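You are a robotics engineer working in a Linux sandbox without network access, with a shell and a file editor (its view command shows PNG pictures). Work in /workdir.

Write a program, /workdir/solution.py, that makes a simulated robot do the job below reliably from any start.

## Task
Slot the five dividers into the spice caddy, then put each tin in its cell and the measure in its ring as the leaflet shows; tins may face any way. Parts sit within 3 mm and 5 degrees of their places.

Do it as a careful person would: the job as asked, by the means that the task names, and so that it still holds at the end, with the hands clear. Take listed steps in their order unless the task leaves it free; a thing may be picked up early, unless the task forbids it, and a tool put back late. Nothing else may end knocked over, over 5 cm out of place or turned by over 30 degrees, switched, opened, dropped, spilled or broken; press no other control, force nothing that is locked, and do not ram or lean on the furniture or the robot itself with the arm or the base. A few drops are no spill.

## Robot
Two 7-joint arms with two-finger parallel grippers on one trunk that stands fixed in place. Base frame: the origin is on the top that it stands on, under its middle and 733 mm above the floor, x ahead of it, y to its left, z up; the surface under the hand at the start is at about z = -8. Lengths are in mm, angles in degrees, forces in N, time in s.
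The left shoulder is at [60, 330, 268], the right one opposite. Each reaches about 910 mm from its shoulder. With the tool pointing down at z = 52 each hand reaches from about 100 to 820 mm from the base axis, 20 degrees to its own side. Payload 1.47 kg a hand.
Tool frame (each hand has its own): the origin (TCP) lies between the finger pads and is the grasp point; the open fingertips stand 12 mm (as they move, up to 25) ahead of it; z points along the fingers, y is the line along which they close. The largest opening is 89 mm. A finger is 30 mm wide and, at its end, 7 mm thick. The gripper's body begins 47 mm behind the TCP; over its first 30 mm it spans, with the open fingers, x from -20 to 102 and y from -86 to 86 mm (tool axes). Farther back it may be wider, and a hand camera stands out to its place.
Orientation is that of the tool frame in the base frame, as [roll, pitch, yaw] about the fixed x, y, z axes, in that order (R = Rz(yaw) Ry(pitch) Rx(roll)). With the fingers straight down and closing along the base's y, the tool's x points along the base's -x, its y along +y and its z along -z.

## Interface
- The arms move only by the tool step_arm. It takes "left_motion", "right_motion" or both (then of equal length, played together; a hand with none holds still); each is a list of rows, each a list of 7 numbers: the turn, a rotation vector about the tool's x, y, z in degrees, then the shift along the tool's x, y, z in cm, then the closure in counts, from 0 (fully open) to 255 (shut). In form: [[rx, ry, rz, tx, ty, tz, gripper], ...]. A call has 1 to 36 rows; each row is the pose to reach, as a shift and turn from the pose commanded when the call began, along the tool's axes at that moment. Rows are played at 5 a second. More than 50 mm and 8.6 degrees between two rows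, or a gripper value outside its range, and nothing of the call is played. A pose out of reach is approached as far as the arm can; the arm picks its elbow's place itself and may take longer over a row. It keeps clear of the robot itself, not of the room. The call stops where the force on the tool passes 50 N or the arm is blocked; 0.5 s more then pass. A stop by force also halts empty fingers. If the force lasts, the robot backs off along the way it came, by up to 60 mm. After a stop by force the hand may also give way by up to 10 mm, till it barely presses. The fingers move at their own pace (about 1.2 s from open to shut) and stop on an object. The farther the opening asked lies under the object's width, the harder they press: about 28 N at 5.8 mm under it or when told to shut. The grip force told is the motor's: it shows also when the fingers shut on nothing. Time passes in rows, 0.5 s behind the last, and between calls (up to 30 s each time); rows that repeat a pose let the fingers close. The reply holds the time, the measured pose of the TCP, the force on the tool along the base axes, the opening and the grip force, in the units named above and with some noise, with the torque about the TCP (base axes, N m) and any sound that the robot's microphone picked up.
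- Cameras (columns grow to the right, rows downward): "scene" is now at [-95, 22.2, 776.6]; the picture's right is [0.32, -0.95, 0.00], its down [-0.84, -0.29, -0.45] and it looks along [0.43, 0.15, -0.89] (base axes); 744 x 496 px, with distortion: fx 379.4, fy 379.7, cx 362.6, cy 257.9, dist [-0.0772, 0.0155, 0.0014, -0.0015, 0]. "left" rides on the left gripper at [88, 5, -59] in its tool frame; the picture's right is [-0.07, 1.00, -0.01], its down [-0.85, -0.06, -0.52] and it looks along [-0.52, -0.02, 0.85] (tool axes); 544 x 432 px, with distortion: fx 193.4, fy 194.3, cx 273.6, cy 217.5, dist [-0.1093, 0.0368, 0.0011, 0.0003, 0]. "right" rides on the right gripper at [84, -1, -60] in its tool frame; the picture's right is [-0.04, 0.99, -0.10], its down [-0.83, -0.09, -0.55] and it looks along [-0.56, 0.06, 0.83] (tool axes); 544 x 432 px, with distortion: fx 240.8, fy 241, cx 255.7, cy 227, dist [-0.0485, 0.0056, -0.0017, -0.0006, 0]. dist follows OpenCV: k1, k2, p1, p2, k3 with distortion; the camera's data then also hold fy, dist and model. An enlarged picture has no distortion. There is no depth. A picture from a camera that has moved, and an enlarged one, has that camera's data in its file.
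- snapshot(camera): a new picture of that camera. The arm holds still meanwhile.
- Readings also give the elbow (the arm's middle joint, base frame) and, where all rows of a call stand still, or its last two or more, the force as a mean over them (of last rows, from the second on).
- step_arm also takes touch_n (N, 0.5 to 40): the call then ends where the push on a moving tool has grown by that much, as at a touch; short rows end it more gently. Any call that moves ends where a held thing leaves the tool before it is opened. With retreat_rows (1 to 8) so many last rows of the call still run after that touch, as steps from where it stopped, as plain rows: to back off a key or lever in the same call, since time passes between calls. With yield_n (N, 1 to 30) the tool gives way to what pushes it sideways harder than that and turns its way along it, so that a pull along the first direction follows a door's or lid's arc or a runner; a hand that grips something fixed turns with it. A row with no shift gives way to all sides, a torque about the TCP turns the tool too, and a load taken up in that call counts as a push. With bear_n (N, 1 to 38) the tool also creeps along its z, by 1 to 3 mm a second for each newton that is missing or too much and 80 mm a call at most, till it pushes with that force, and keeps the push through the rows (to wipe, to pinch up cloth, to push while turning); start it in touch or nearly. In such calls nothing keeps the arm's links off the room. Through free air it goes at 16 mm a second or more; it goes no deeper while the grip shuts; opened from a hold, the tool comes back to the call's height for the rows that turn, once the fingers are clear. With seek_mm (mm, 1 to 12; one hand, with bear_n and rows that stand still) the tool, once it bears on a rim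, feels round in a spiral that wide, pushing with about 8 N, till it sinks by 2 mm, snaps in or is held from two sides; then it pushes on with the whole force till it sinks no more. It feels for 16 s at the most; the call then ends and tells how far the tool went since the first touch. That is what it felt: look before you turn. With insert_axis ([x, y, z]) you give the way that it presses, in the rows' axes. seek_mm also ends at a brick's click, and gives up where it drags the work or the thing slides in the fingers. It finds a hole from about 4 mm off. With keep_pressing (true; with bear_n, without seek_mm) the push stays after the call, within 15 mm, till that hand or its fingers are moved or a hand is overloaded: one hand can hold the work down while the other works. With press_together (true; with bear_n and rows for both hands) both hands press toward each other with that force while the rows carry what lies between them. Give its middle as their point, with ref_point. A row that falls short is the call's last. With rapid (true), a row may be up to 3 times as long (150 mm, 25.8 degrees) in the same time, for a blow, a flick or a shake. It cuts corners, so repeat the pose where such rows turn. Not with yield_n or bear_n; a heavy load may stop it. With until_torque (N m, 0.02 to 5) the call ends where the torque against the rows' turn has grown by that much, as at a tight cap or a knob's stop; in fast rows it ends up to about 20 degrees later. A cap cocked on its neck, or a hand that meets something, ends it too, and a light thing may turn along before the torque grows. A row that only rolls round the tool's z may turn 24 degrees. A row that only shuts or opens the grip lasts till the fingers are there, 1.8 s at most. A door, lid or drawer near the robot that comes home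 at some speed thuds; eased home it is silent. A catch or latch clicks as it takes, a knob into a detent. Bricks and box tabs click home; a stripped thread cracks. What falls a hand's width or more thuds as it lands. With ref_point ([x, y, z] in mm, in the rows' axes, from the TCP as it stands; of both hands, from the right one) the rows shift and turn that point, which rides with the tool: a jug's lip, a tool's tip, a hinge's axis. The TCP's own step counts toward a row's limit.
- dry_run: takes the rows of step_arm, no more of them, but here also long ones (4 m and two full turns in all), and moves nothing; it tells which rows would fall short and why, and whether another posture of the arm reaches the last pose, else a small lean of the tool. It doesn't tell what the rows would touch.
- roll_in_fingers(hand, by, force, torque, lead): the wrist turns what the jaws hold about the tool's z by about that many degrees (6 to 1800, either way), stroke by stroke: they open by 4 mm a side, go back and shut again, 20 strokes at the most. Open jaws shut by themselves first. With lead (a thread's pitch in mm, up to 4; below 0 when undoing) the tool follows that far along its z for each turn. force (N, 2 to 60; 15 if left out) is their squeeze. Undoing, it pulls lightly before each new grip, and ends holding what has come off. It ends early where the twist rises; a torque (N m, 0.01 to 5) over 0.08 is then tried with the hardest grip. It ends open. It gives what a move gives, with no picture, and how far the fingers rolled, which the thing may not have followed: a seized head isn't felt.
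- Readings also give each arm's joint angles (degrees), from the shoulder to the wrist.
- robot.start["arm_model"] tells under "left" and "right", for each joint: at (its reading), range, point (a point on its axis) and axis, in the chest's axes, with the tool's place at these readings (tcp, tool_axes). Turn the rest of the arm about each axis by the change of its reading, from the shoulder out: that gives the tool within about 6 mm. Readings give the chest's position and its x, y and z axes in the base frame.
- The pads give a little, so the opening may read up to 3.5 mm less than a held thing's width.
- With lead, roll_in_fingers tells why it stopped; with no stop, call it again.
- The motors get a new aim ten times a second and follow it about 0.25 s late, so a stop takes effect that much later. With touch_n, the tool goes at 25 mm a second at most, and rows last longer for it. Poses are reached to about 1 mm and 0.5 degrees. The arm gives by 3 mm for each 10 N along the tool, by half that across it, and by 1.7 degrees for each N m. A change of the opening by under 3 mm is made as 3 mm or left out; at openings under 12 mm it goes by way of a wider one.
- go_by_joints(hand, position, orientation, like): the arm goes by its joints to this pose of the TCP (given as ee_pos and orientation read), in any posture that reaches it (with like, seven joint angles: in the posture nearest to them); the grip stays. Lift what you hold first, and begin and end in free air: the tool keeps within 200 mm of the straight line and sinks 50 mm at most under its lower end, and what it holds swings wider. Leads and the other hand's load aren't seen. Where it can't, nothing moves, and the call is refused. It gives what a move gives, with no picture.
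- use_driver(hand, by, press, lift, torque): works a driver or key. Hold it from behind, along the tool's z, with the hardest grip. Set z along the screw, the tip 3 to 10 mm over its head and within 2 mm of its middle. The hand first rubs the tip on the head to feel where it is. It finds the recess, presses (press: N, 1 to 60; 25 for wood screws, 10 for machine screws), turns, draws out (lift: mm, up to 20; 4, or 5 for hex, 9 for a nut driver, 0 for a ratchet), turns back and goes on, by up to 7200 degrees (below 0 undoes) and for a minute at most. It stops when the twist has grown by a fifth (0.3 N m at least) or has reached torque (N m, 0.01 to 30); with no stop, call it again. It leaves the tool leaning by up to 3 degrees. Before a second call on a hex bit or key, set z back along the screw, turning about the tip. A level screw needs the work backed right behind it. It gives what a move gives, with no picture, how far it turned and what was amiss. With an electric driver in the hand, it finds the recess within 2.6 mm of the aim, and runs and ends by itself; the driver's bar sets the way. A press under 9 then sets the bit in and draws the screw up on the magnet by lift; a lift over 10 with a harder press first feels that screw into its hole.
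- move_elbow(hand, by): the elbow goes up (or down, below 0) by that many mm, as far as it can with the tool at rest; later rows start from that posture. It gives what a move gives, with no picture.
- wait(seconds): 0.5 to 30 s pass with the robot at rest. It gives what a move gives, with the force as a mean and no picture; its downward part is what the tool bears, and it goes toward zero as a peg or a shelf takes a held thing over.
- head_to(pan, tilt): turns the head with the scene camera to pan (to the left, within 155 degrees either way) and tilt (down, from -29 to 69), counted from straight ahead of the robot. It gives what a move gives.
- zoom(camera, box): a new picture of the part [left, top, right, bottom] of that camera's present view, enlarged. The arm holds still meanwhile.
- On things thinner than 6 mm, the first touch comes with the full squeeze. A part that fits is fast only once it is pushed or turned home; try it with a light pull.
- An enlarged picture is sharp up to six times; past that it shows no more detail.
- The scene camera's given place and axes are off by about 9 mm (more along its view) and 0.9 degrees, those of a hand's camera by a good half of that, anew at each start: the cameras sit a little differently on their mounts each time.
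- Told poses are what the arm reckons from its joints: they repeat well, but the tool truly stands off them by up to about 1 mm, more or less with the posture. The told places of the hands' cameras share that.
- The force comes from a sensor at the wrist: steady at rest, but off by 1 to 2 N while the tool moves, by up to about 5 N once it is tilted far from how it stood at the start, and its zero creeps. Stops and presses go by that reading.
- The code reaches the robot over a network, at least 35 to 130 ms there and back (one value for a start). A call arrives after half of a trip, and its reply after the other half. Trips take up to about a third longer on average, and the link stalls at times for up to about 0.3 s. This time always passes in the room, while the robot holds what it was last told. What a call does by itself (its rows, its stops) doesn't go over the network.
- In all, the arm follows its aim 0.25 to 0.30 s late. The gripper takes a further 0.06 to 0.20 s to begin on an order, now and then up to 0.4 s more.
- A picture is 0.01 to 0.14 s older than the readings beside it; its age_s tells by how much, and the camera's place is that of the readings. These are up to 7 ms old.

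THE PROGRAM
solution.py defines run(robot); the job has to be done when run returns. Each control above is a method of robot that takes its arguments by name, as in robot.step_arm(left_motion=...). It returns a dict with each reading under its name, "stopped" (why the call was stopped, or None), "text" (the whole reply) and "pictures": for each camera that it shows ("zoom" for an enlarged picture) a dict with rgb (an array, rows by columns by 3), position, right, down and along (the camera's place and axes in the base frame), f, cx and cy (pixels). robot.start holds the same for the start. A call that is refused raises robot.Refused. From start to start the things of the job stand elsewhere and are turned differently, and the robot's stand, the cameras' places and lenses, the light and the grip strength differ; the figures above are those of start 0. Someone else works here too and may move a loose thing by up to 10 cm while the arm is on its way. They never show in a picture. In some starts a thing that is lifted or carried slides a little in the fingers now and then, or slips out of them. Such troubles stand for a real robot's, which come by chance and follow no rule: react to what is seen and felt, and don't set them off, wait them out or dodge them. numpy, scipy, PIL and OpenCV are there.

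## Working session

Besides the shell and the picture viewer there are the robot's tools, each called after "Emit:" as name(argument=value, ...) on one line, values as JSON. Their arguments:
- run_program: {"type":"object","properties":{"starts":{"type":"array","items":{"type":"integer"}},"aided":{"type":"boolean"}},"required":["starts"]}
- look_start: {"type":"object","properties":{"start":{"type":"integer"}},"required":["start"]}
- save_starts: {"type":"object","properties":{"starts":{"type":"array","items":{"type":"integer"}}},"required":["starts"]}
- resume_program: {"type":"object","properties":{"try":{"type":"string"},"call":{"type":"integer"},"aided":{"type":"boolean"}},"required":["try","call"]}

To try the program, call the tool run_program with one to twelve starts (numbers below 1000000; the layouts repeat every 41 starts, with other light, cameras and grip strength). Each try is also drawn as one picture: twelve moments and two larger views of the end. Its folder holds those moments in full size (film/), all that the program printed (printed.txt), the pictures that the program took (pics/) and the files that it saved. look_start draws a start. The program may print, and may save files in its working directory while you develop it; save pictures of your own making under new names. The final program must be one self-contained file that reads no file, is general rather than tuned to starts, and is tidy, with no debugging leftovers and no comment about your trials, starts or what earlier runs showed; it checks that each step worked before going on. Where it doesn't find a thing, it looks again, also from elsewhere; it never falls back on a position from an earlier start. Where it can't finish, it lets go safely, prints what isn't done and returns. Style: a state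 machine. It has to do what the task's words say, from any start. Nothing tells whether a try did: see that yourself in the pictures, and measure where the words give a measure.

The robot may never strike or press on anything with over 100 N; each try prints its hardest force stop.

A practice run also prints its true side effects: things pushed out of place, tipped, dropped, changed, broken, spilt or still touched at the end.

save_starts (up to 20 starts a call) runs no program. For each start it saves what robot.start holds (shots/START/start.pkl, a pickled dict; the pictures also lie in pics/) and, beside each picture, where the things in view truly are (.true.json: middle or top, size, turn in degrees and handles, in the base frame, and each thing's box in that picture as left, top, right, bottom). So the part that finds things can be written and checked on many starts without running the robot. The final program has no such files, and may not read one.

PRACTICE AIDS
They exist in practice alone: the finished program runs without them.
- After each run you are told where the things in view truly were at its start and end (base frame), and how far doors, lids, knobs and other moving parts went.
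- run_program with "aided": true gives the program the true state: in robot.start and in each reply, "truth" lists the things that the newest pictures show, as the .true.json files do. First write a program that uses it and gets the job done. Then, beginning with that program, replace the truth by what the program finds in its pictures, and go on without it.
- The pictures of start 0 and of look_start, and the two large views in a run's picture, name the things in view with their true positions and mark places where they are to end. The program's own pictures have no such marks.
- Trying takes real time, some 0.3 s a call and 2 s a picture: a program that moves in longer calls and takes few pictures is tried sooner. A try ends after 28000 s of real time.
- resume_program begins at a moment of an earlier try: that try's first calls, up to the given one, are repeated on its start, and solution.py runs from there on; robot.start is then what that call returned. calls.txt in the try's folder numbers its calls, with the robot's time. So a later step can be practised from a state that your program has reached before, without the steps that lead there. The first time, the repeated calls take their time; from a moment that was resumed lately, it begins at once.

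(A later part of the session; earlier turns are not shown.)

```bash
cd /workdir && wc -l src/*.py && cat src/10_geometry.py src/20_view.py src/25_things.py
```

```text
   134 src/10_geometry.py
   118 src/20_view.py
   436 src/25_things.py
   365 src/30_arm.py
   241 src/40_finding.py
   266 src/50_room.py
   188 src/60_planning.py
   149 src/70_looking.py
   403 src/80_job.py
  2300 total
"""Assembles the spice caddy: five dividers, then twelve tins, then the measure.

Lengths are in mm and angles in degrees, in the robot's base frame. A tool pose is
[x, y, z, yaw, tilt, roll]: yaw is the bearing of the hand's camera side, tilt swings
the fingers toward that side, and roll swings them along their closing line.
"""
import copy
import itertools
from collections import namedtuple
from contextlib import suppress

import cv2
import numpy as np
from scipy import ndimage
from scipy.optimize import least_squares, linear_sum_assignment
from scipy.spatial import cKDTree
from scipy.spatial.transform import Rotation

UP = np.array([0.0, 0.0, 1.0])


class Trouble(Exception):
    """A step did not work; the state machine decides what to try next."""


# ---------------------------------------------------------------- geometry

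def wrap(angle, period=360.0):
    return (angle + period / 2) % period - period / 2


def heading(yaw):
    a = np.radians(yaw)
    return np.stack([np.cos(a), np.sin(a), np.zeros_like(a)], -1)


def bearing(v):
    v = np.asarray(v)
    return np.degrees(np.arctan2(v[..., 1], v[..., 0]))


def norm(v):
    return np.linalg.norm(v, axis=-1)


def unit(v):
    return v / np.maximum(norm(v), 1e-9)[..., None]


def apart(a, b):
    """Distance as seen from above."""
    return norm(np.asarray(a)[..., :2] - np.asarray(b)[..., :2])


def at_height(point, z):
    moved = np.array(point, float)
    moved[..., 2] = z
    return moved


def turn_by(vector):
    """The rotation matrix for a rotation vector."""
    return cv2.Rodrigues(np.radians(np.asarray(vector, float)))[0]


def make_pose(point, yaw, tilt=0.0, roll=0.0):
    return np.array([*point[:3], yaw, tilt, roll], float)


def shifted(pose, by):
    return pose + np.r_[by, 0.0, 0.0, 0.0]


def drawn_back(pose, distance):
    """The pose, or the poses, moved back along the fingers."""
    return np.concatenate([pose[..., :3] - distance * axes_of(pose)[..., 2], pose[..., 3:]], -1)


def axes_of(pose):
    """The tool's axes as columns, for one pose or many."""
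    angles = np.asarray(pose)[..., 3:] * [1, -1, 1] + [0, 0, 180]
    return Rotation.from_euler("ZYX", angles, degrees=True).as_matrix()


def pose_from(point, axes):
    """The pose, or the poses, of a tool with these axes."""
    tilt = np.degrees(np.arcsin(np.clip(axes[..., 2, 0], -1, 1)))
    roll = np.degrees(np.arctan2(-axes[..., 2, 1], -axes[..., 2, 2]))
    return np.concatenate([point, np.stack([bearing(axes[..., 0]), tilt, roll], -1)], -1)


def across(axis):
    """Two unit vectors square to the axis and to each other."""
    first = unit(np.cross(axis, [1.0, 0, 0] if abs(axis[0]) < 0.7 else [0, 1.0, 0]))
    return first, np.cross(axis, first)


def spokes(count, axis=UP):
    a = np.linspace(0, 2 * np.pi, count, endpoint=False)[:, None]
    first, second = across(axis)
    return np.cos(a) * first + np.sin(a) * second


class Patch:
    """A rectangular grid of points in a plane, round a middle."""

    def __init__(self, middle, half, step, u=(1.0, 0, 0), v=(0, 1.0, 0)):
        self.middle, self.step = np.array(middle, float), step
        self.u, self.v = np.array(u), np.array(v)
        self.half = np.round(np.broadcast_to(half, 2) / step).astype(int)
        self.points = self.at(*np.meshgrid(*(np.arange(2 * n + 1) for n in self.half)))

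    def at(self, column, row):
        a = (np.asarray(column) - self.half[0])[..., None] * self.step
        b = (np.asarray(row) - self.half[1])[..., None] * self.step
        return self.middle + a * self.u + b * self.v


def peaks(score, radius, least):
    """Local maxima as (score, column, row), the best first."""
    rows, columns = np.nonzero((score >= ndimage.maximum_filter(score, int(2 * radius + 1))) & (score > least))
    return sorted(zip(score[rows, columns], columns, rows), reverse=True)


def slide(image, columns, rows):
    """The image as read at an offset from each pixel."""
    matrix = np.float32([[1, 0, -columns], [0, 1, -rows]])
    return cv2.warpAffine(image, matrix, image.shape[1::-1], flags=cv2.INTER_LINEAR)


def blur(image, sigma):
    return cv2.GaussianBlur(image, (0, 0), sigma)


# ---------------------------------------------------------------- pictures

class View:
    """A picture, with the camera that took it and the part of it that the hand leaves free."""

    def __init__(self, picture, mount=None, tint=1.0):
        self.rgb, self.tint = np.asarray(picture["rgb"], np.float32), tint
        self.told_place = np.array(picture["position"], float)
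        told = np.array([picture["right"], picture["down"], picture["along"]], float).T
        self.told_axes = Rotation.from_matrix(told).as_matrix()
        self.focal = np.array([picture["f"], picture.get("fy", picture["f"])], float)
        self.centre = np.array([picture["cx"], picture["cy"]], float)
        self.distortion = np.array(picture.get("dist", np.zeros(5)), float)
        self.free = np.zeros(self.rgb.shape[:2], np.uint8)
        self.free[4:-4, 4:-4] = 1
        self.remount(np.zeros(6) if mount is None else mount)

    def remount(self, mount):
        """Corrects the told camera by a shift and a turn in its own axes."""
        self.mount = mount
        self.place = self.told_place + self.told_axes @ mount[:3]
        self.axes = self.told_axes @ turn_by(mount[3:])

    def project(self, points):
        local = (np.asarray(points) - self.place) @ self.axes
        depth = np.maximum(local[..., 2], 1e-3)
        x, y = local[..., 0] / depth, local[..., 1] / depth
        shrink = np.minimum(1.0, 3.0 / np.maximum(np.hypot(x, y), 1e-9))
        x, y = x * shrink, y * shrink
        k1, k2, p1, p2, k3 = self.distortion
        r = x * x + y * y
        radial = 1 + r * (k1 + r * (k2 + r * k3))
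        bent = [x * radial + 2 * p1 * x * y + p2 * (r + 2 * x * x),
                y * radial + 2 * p2 * x * y + p1 * (r + 2 * y * y)]
        return np.stack(bent, -1) * self.focal + self.centre

    def hide(self, corners):
        hull = cv2.convexHull(np.round(self.project(corners)).astype(np.int32))
        cv2.fillConvexPoly(self.free, hull, 0)

    def without(self, things):
        """A copy in which whatever these things cover is masked."""
        other = copy.copy(self)
        other.free = self.free.copy()
        for thing in things:
            other.hide((thing.surface()[:, None] + 2 * spokes(4)).reshape(-1, 3))
        return other

    def sample(self, points):
        """The colours at points in space, and which of them are in plain sight."""
        pixels = self.project(points).astype(np.float32)
        shape = pixels.shape[:-1]
        pixels = pixels.reshape(shape[0], -1, 2)
        colours = cv2.remap(self.rgb, pixels, None, cv2.INTER_LINEAR, borderMode=cv2.BORDER_REPLICATE)
        seen = cv2.remap(self.free, pixels, None, cv2.INTER_NEAREST)
        return colours.reshape(*shape, 3), seen.reshape(shape) > 0

    def grain(self, point):
        """What a pixel spans at that point."""
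        return max((point - self.place) @ self.axes[:, 2], 1.0) / self.focal[0]


def lightness(rgb):
    return np.log(rgb.mean(-1) + 12)


def warm_lightness(rgb):
    """Lightness that favours wood over grey."""
    return np.log(np.maximum(rgb @ np.float32([0.7, 0.6, -0.3]), 0) + 20)


def log_colour(rgb):
    return np.log(rgb + 25)


class Edges:
    """The steps that a picture shows next to the points of an outline.

    With a tone function, a step is a fall of that tone along the outward normal;
    without, it is any change of colour.
    """

    def __init__(self, view, points, normals, tangents, shown, reach, tone=None, least=0.08):
        self.view = view
        pixels = view.project(points)
        run = unit(view.project(points + 0.5 * tangents) - pixels)
        outward = (view.project(points + 0.5 * normals) - pixels) * 2
        side = np.stack([-run[:, 1], run[:, 0]], -1)
        stretch = np.sum(side * outward, -1)
        self.side = side * np.where(stretch < 0, -1, 1)[:, None]
        self.grain = np.maximum((points - view.place) @ view.axes[:, 2], 1.0) / view.focal[0]
        window = np.clip(reach * np.maximum(np.abs(stretch), 0.5 / self.grain), 2.0, 60.0)
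        offsets = np.arange(-np.ceil(window.max()) - 3, np.ceil(window.max()) + 3.1, 0.5)
        grid = (pixels[:, None, None] + offsets[:, None, None] * self.side[:, None, None]
                + np.arange(-2, 3)[:, None] * run[:, None, None]).astype(np.float32)
        grid = grid.reshape(len(points), -1, 2)
        colours = cv2.remap(view.rgb, grid, None, cv2.INTER_LINEAR).reshape(len(points), -1, 5, 3).mean(2)
        free = cv2.remap(view.free, grid, None, cv2.INTER_NEAREST).reshape(len(points), -1, 5).min(2)
        if tone:
            step = -ndimage.gaussian_filter1d(tone(colours), 1.6, axis=1, order=1) * 6
        else:
            step = norm(ndimage.gaussian_filter1d(log_colour(colours), 1.6, axis=1, order=1)) * 4
        step *= ndimage.minimum_filter1d(free, 9, axis=1)
        weight = np.clip(1 - 0.5 * (offsets / window[:, None]) ** 2, 0, 1) * (np.abs(offsets) <= window[:, None])
        rows = np.arange(len(points))[:, None]
        merit = step * weight * (step > least) * (step >= ndimage.maximum_filter1d(step, 3, axis=1))
        best = np.clip(np.argmax(merit, 1), 4, len(offsets) - 5)[:, None]
        near = best + np.arange(-4, 5)
        mass = norm(ndimage.gaussian_filter1d(colours, 1.0, axis=1, order=1))[rows, near] ** 2 + 1e-9
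        self.pixels = pixels + (np.sum(mass * offsets[near], 1) / mass.sum(1))[:, None] * self.side
        self.in_sight = shown & (free[:, len(offsets) // 2 - 4:len(offsets) // 2 + 5].min(1) > 0)
        self.found = self.in_sight & (merit.max(1) > 0)

    def misses(self, points):
        """How far the outline's points lie from their steps, in mm."""
        return (np.sum((self.view.project(points) - self.pixels) * self.side, -1) * self.grain)[self.found]


# ---------------------------------------------------------------- things

def box_surface(low, high, step):
    ticks = [np.linspace(a, b, int(np.ceil((b - a) / step)) + 1) for a, b in zip(low, high)]
    grid = np.stack(np.meshgrid(*ticks), -1).reshape(-1, 3)
    return grid[np.any((grid == low) | (grid == high), 1)]


def straight_edge(a, b, normal, shown, count):
    a, b = np.array(a, float), np.array(b, float)
    return (np.linspace(a, b, count), np.tile(normal, (count, 1)), np.tile(unit(b - a), (count, 1)),
            np.full(count, shown))


class Thing:
    """A rigid thing. Its shape is given in its own axes at nominal size."""
    tone, hidden_below = None, -np.inf

    def __init__(self, place, axes, scale):
        self.place, self.axes, self.scale = np.array(place, float), axes, scale

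    @property
    def yaw(self):
        return bearing(self.axes[:, 0])

    def world(self, points):
        return self.place + np.asarray(points) @ self.axes.T * self.scale

    def local(self, points):
        return (np.asarray(points) - self.place) @ self.axes / self.scale

    def put(self, place, axes):
        other = copy.copy(self)
        other.place, other.axes = place, axes
        return other

    def nudged(self, change):
        """A copy that is shifted along, and turned about, its own axes, and grown by a percentage."""
        other = self.put(self.place + self.axes @ change[:3], self.axes @ turn_by(change[3:6]))
        other.scale = self.scale * (1 + change[6] / 100)
        return other

    def edges_in(self, view, reach):
        points, normals, tangents, shown = map(np.concatenate, zip(*self.outline(self.local(view.place))))
        places = self.world(points)
        return points, Edges(view, places, normals @ self.axes.T, tangents @ self.axes.T,
                             shown & (places[:, 2] > self.hidden_below), reach, self.tone)

    def fitted(self, views, spread, reaches):
        """The thing moved so that its outline fits the pictures, and the share of it that does.

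        spread tells how far each figure of nudged() may stray. Six more entries let the
        camera's mount vary too; the views then keep the corrected mount.
        """
        spread = np.r_[spread, np.zeros(13 - len(spread))]
        free, mounts = spread > 0, [view.mount for view in views]

        def varied(values):
            change = np.zeros(13)
            change[free] = values
            if free[7:].any():
                for view, mount in zip(views, mounts):
                    view.remount(mount + change[7:])
            return self.nudged(change)

        def misses(values):
            thing = varied(values)
            return np.concatenate([edges.misses(thing.world(points)) for points, edges in matches])

        def cost(values):
            miss = misses(values) / max(0.25, reach / 6)
            return np.r_[np.sign(miss) * np.sqrt(np.log1p(miss * miss)), values / spread[free]]

        best = np.zeros(free.sum())
        for reach in reaches:
            matches = [varied(best).edges_in(view, reach) for view in views]
            if sum(edges.found.sum() for _, edges in matches) < 8:
                return self, 0.0
            best = least_squares(cost, best, max_nfev=15).x
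        grain = np.concatenate([edges.grain[edges.found] for _, edges in matches])
        good = np.sum(np.abs(misses(best)) < np.maximum(reaches[-1] / 2, 0.9 * grain))
        return varied(best), good / max(sum(edges.in_sight.sum() for _, edges in matches), 20)


class Caddy(Thing):
    """Its origin is the middle of its rim; the ring is at the +x end, on the -y side."""
    tone = staticmethod(warm_lightness)
    HALF_X, HALF_Y, HEIGHT, DEPTH = 130.0, 100.0, 38.0, 28.0
    RING, RING_RADIUS = np.array([149.0, -60.0, -15.5]), 20.0
    CELLS = np.array([(x, y, 0.0) for y in (60, 0, -60) for x in (-90, -30, 30, 90)])

    def outline(self, eye):
        x, y = self.HALF_X, self.HALF_Y
        for s in (1, -1):
            yield straight_edge((s * x, 6 - y, 0), (s * x, y - 6, 0), (s, 0, 0), s * eye[0] < x, 32)
            yield straight_edge((6 - x, s * y, 0), (x - 6, s * y, 0), (0, s, 0), s * eye[1] < y, 40)

    def count_by_side(self, points):
        """How many of these points of its outline lie on its ends, and how many on its long sides."""
        ends = np.sum(np.abs(points[:, 0]) == self.HALF_X)
        return ends, len(points) - ends

    def sides_in_sight(self, view):
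        points, normals, _, shown = map(np.concatenate, zip(*self.outline(self.local(view.place))))
        free = view.sample(self.world([points + 2 * normals, points - 2 * normals]))[1].all(0)
        return self.count_by_side(points[shown & free])

    def sides_borne_out(self, view):
        points, edges = self.edges_in(view, 1.5)
        return self.count_by_side(points[edges.found][np.abs(edges.misses(self.world(points))) < 1])

    def corners(self, margin=0.0):
        return self.world(box_corners(np.array([(-130, -100, -self.HEIGHT), (130, 100, 0)]), margin))

    def covers(self, point, margin=0.0):
        return bool(np.all(np.abs(self.local(point)[:2]) < np.array([self.HALF_X, self.HALF_Y]) + margin))

    def surface(self):
        x, y = self.HALF_X, self.HALF_Y
        rims = [box_surface((k - x, k - y, -20), (x - k, y - k, 20), 5) for k in (0, 10)]
        return self.world(np.concatenate([rim[rim[:, 2] == 0] for rim in rims]
                                         + [self.RING + self.RING_RADIUS * spokes(24)]))


class Leaflet(Thing):
    """A sheet that leans back on a stand. The origin is the middle of its foot; x is its right."""
    tone = staticmethod(lightness)
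    HALF, LENGTH = 210.0, 297.0
    SLOPE, FACING = np.array([0, 0.5, 0.866]), np.array([0, -0.866, 0.5])

    def sheet(self, middle, half, step):
        """A patch on the sheet, upright as it is read."""
        return Patch(self.world([middle[0], 0, 0] + middle[1] * self.SLOPE), half, step,
                     self.axes[:, 0] * self.scale, -self.axes @ self.SLOPE * self.scale)

    def faces(self, view):
        return unit(self.local(view.place) - 100 * self.SLOPE) @ self.FACING > 0.25

    def outline(self, eye):
        shown = eye @ self.FACING > 0
        yield straight_edge((5 - self.HALF, 0, 0), (self.HALF - 5, 0, 0), -self.SLOPE, shown, 30)
        for s in (1, -1):
            foot = np.array([s * self.HALF, 0, 0])
            yield straight_edge(foot + 5 * self.SLOPE, foot + 290 * self.SLOPE, (s, 0, 0), shown, 30)

    def surface(self):
        return self.sheet((0, self.LENGTH / 2), (self.HALF, self.LENGTH / 2), 10).points.reshape(-1, 3)


class Part(Thing):
    """A thing that goes into the caddy. Its origin is the middle of its top.

    SPINS are the turns about its z that leave it as it was. To come and go, the fingers
    open by SLACK on each side of it.
    """
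    name, HEIGHT, WIDTH, SPINS, SLACK, MOST_ROLL = "", 0.0, 0.0, (), 4.0, 22.0
    colour = None

    @property
    def middle(self):
        return self.world(-UP * self.HEIGHT / 2)

    @property
    def lean(self):
        return np.degrees(np.arccos(np.clip(self.axes[2, 2], -1, 1)))

    @property
    def lies(self):
        return self.lean > 45

    @property
    def span(self):
        """Of a hold, which is a part in a tool's frame: how far it keeps the fingers apart."""
        return np.ptp(self.surface()[:, 1])

    @property
    def opening(self):
        return self.span + 2 * self.SLACK

    def surroundings(self, margin=20.0):
        return self.surface()[:, None] + margin * spokes(4)

    def overlaps(self, other):
        return np.min(norm(self.core()[:, None] - other.core())) < 0.4 * (self.WIDTH + other.WIDTH)

    def held(self, tilt, depth, offset=0.0):
        """The part in the frame of a tool that grips it at that tilt, so deep and so far off its middle.

        The part's x points from its middle toward the grip.
        """
        axes = axes_of(make_pose(np.zeros(3), 180 * (offset < 0), tilt)).T
        pads = (tip_lead(self.WIDTH * self.scale) - 6) * UP
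        return self.put(pads - axes @ [abs(offset), 0, 6 - depth + min(abs(tilt), 30) / 10], axes)

    def tool_poses(self, hold, spins):
        """Where a tool stands that has this hold on the part, for each of the spins."""
        axes = self.axes @ Rotation.from_rotvec(np.outer(spins, UP), degrees=True).as_matrix() @ hold.axes.T
        return pose_from(self.place - axes @ hold.place, axes)

    def spun_like(self, other):
        """The part with the spin that brings its x nearest to the other's."""
        turns = [self.axes @ turn_by(spin * UP) for spin in self.SPINS]
        return self.put(self.place, max(turns, key=lambda axes: axes[:, 0] @ other.axes[:, 0]))


class Divider(Part):
    """Its length lies along x."""
    HEIGHT, WIDTH, SPINS, SLACK, MOST_ROLL = 28.0, 6.0, (0, 180), 3.2, 45.0
    HALF, BEVEL, GRIP_OFFSETS, NOTCHES, NOTCHED_EDGE = 0.0, 0.0, (), (), 1

    @property
    def tone(self):
        return None if self.lies else warm_lightness

    def core(self):
        return self.world(np.linspace(-self.HALF, self.HALF, 50)[:, None] * [1, 0, 0] - UP * self.HEIGHT / 2)

    def holds(self):
        """The ways to hold it, with their costs."""
        for tilt, depth, offset in itertools.product((0, 12, -12, 24, -24, 36), (17, 7), self.GRIP_OFFSETS):
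            yield abs(tilt) / 8 + (17 - depth) / 3 + abs(offset) / 20, self.held(tilt, depth, offset * self.scale)

    def edge_holds(self):
        """The ways to hold it by its edges while it lies flat, with their costs."""
        face = np.sign(self.axes[2, 1])
        for tilt, yaw, offset in itertools.product((0, 14, -14, 28), (0, 180), (0, 30, -30, 65, -65, 85, -85)):
            axes = axes_of(make_pose(np.zeros(3), yaw, tilt)).T @ turn_by([90 * face, 0, 0])
            tips = np.array([-15 * np.sign(tilt), 0, tip_lead(self.HEIGHT) - 1])
            underside = np.array([offset, -face * self.WIDTH / 2, -self.HEIGHT / 2]) * self.scale
            yield abs(tilt) / 4 + abs(offset) / 30, self.put(tips - axes @ underside, axes)

    def located(self, views):
        """Fits it where it is thought to be. A fit counts only as far as the pictures show its ends or notches.

        If it lies flat, the notches also tell which edge is its top.
        """
        if not self.lies:
            part, share = self.fitted(views, [8, 4, 1.5, 0, 0.5, 3], (6, 4, 3))
            return part, share * (part.borne_out(views, lambda x, z: np.abs(x) == self.HALF).sum() >= 3)
        part, _ = self.fitted(views, [10, 8, 4, 12, 3, 4], (8, 4, 2.5))
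        turned = part.put(part.world(-self.HEIGHT * UP), part.axes @ turn_by([0, 180, 0]))
        fits = []
        for way in (self, part, turned):
            way, share = way.fitted(views, [5, 3, 2, 12, 1, 2], (4, 3, 2))
            notches = way.borne_out(views, lambda x, z: (np.abs(x) < self.HALF) & (z % self.HEIGHT > 0))
            fits.append((way, (share + notches.sum() / max(len(notches), 10)) / 2))
        return max(fits, key=lambda fit: fit[1])

    def borne_out(self, views, chosen):
        """For each chosen point of its outline that is in sight, whether the pictures show an edge there."""
        matches = [self.edges_in(view, 2) for view in views]
        return np.concatenate([edges.found[edges.in_sight & chosen(*points.T[::2])] for points, edges in matches])

    def notch_edges(self, eye):
        y, middle, way = np.sign(eye[1]) * self.WIDTH / 2, -self.HEIGHT / 2, self.NOTCHED_EDGE
        for x, s in itertools.product(self.NOTCHES, (1, -1)):
            side = np.array([x + 3.5 * s, y, middle])
            yield straight_edge(side + 3 * way * UP, side + 10 * way * UP, (-s, 0, 0), True, 3)
            yield straight_edge((x, y, middle), (x + s, y, middle), (0, 0, way), True, 1)

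    def outline(self, eye):
        x, y, z = self.HALF, self.WIDTH / 2, self.HEIGHT
        for s, t in itertools.product((1, -1), repeat=2):
            level = z * (t - 1) / 2
            top, face, end = t * (eye[2] - level) > 0, s * eye[1] > y, t * eye[0] > x
            yield straight_edge((5 - x, s * y, level), (x - 5, s * y, level), (0, s, t), top != face, 30)
            yield straight_edge((t * x, s * y, -6), (t * x, s * y, 6 - z), (t, s, 0),
                                face != end and abs(eye[1]) > 0.3 * abs(eye[2]), 4)
            level = min(level, -self.BEVEL)
            yield straight_edge((s * x, -0.5, level), (s * x, 0.5, level), (s, 0, t), top != (s * eye[0] > x), 4)
        if self.lies:
            yield from self.notch_edges(eye)

    def surface(self):
        corner = np.array([self.HALF, self.WIDTH / 2, 0])
        return self.world(box_surface(-corner - self.HEIGHT * UP, corner, 6))


class LongDivider(Divider):
    name, HALF, BEVEL, GRIP_OFFSETS = "long divider", 124.5, 2.0, (0, 30, -30, 80, -80)
    NOTCHES, NOTCHED_EDGE = (-60, 0, 60), 1


class ShortDivider(Divider):
    name, HALF, GRIP_OFFSETS = "short divider", 94.5, (0, 8, -8, 54, -54, 62, -62)
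    NOTCHES, NOTCHED_EDGE = (-30, 30), -1


def lying_toward(yaw):
    return turn_by(UP * yaw) @ turn_by([0, 90, 0])


class Cylinder(Part):
    SPINS, GRIP_DEPTH = np.arange(0, 360, 7.5), 17.0

    def core(self):
        return self.middle[None]

    def holds(self):
        """The ways to hold it, with their costs: by its top, or from the side by its middle."""
        for tilt in (0, 12, -12, 24, -24, 36, -36, 46, -46, 56, 66):
            yield abs(tilt) / 8, self.held(tilt, self.GRIP_DEPTH)
        for side, tilt in itertools.product((90, -90) if self.lies else (), (0, 15, -15, 30)):
            yield abs(tilt) / 8, self.held(side + tilt, self.HEIGHT / 2 + 6)

    def located(self, views):
        """Fits it where it is thought to be.

        It keeps its height and stands upright unless it clearly doesn't. One picture alone can't tell a lean.
        """
        spread, reaches = [5, 5, 2, 8, 8], (6, 3, 1.6)
        if self.lies:
            return self.fitted(views, spread, reaches)
        best = self.put(self.place, np.eye(3)).fitted(views, [5, 5, 0.3], reaches)
        tries = [(best[0], spread[:3])] if best[1] < 0.9 else []
        if len(views) > 1:
            tips = 13 * spokes(6) if best[1] < 0.8 else []
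            tries += [(self, spread)] + [(best[0].nudged(np.r_[0, 0, 0, tip, 0]), spread) for tip in tips]
        for guess, freedom in tries:
            part, share = guess.fitted(views, freedom, reaches)
            if not 0 < part.lean < 4 and share > best[1] + (0.06 if best[0].lean == 0 else 0):
                best = part, share
        return best

    def located_in_hand(self, view):
        """Fits it as it hangs under the camera; if it has slid in the fingers, from several guesses."""
        spread, reaches = [1.5, 1, 2, 0, 0.7], (3, 1.6)
        fits = [self.fitted([view], spread, reaches)]
        if fits[0][1] < 0.8:
            for x, z, pitch in itertools.product((0, 5, -5), (0, -5, -10), (0, 8, -8)):
                part, share = self.nudged(np.array([x, 0, z, 0, pitch, 0, 0])).fitted([view], [3, 1, 3, 0, 4], reaches)
                fits.append((part, share - 0.1))
        return max(fits, key=lambda fit: fit[1])

    @staticmethod
    def circle(eye, radius, z, shown, sense=1):
        """shown(facing) picks the points by how squarely the wall below them faces the eye."""
        normals = spokes(36)
        points = radius * normals + z * UP
        facing = np.sum(unit(eye - points) * normals, 1)
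        return points, sense * normals, np.cross(UP, normals), shown(facing)

    @staticmethod
    def flanks(eye, radius, top, bottom):
        off = norm(eye[:2])
        for s in (1, -1):
            normal = heading(bearing(eye) + s * np.degrees(np.arccos(min(radius / off, 1))))
            yield straight_edge(radius * normal + top * UP, radius * normal + bottom * UP, normal,
                                off > radius + 0.2 * abs(eye[2]), 6)

    def surface(self):
        rings = [self.WIDTH / 2 * spokes(32) - depth * UP for depth in np.linspace(0, self.HEIGHT, 9)]
        return self.world(np.concatenate(rings + [self.WIDTH / 4 * spokes(8)]))


class Tin(Cylinder):
    name, HEIGHT, WIDTH, WALL_DEPTH, LABEL = "tin", 56.0, 44.5, 35.0, (24.3, 47.3)

    @staticmethod
    def wall_tone(colours):
        return colours.min(-1) / 200

    def outline(self, eye):
        yield self.circle(eye, self.WIDTH / 2, -1, lambda facing: facing * np.sign(eye[2]) < 0.02)
        yield self.circle(eye, self.WIDTH / 2, -13.6, lambda facing: facing > norm(eye) / 800)
        for depth in self.LABEL:
            yield self.circle(eye, self.WIDTH / 2 - 0.45, -depth, lambda facing: facing > 0.12)
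        yield from self.flanks(eye, self.WIDTH / 2 - 0.45, -27, -44)

    def lid(self):
        grid = Patch(np.zeros(3), 18, 0.5).points
        return self.world(grid[norm(grid) < 18])

    def lid_colour(self, view):
        """The lid's colour in a picture, or None if it isn't in sight.

        Its lightness is judged by its lettering, which is white on dark lids and dark on light ones.
        """
        colours, seen = view.sample(self.lid())
        if seen.mean() < 0.8 or unit(self.local(view.place))[2] < 0.3:
            return None
        colours = colours[seen] / view.tint
        low, middle, high = np.percentile(colours.mean(1), [3, 50, 97])
        white = np.percentile(colours.max(1), 97) * (1 + 0.25 * (high - middle) / (high - low + 1))
        return np.median(colours, 0) * 240 / white


class Measure(Cylinder):
    name, HEIGHT, WIDTH, WALL_DEPTH, BORE = "measure", 40.0, 28.0, 20.0, 22.0
    GRIP_DEPTH = 14.0

    @staticmethod
    def wall_tone(colours):
        return 1.5 * (colours[..., 1] - colours[..., 2]) / (colours[..., 1] + 10)

    def outline(self, eye):
        yield self.circle(eye, self.WIDTH / 2, 0, lambda facing: (facing > 0) | (eye[2] > 0))
        yield self.circle(eye, self.BORE / 2, 0, lambda facing: np.full(36, unit(eye)[2] > 0.4), -1)
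        yield self.circle(eye, self.WIDTH / 2, 1.5 - self.HEIGHT, lambda facing: facing > 0.3)
        yield from self.flanks(eye, self.WIDTH / 2, -8, 5 - self.HEIGHT)


class Seat:
    """A place in the caddy that a step of the leaflet fills. foot is the spot on which the part stands."""

    def __init__(self, step, name, kind, foot, yaw=0.0, colour=None):
        self.step, self.name, self.kind, self.colour = step, name, kind, colour
        self.foot, self.yaw = at_height([*foot[:2], 0], -Caddy.DEPTH), yaw
        self.filled = False

    def part(self, caddy):
        top = caddy.world(self.foot + self.kind.HEIGHT * UP)
        return self.kind(top, caddy.axes @ turn_by(self.yaw * UP), caddy.scale)


class Spot:
    """A level place outside the caddy, where a cylinder can stand, or lie toward some yaw, for a while."""

    def __init__(self, kind, foot, yaw=None):
        self.kind, self.foot, self.yaw = kind, foot, yaw

    def part(self, caddy):
        if self.yaw is None:
            return self.kind(self.foot + self.kind.HEIGHT * caddy.scale * UP, np.eye(3), caddy.scale)
        top = self.foot + (self.kind.WIDTH * UP + self.kind.HEIGHT * heading(self.yaw)) * caddy.scale / 2
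        return self.kind(top, lying_toward(self.yaw), caddy.scale)


def list_seats(colours):
    return ([Seat(1, f"long divider {i + 1}", LongDivider, (0, y)) for i, y in enumerate((30, -30))]
            + [Seat(2, f"short divider {i + 1}", ShortDivider, (x, 0), 90) for i, x in enumerate((-60, 0, 60))]
            + [Seat(3 + i // 4, f"tin {i % 4 + 1} of row {i // 4 + 1}", Tin, cell, colour=colour)
               for i, (cell, colour) in enumerate(zip(Caddy.CELLS, colours))]
            + [Seat(6, "measure", Measure, Caddy.RING)])
```

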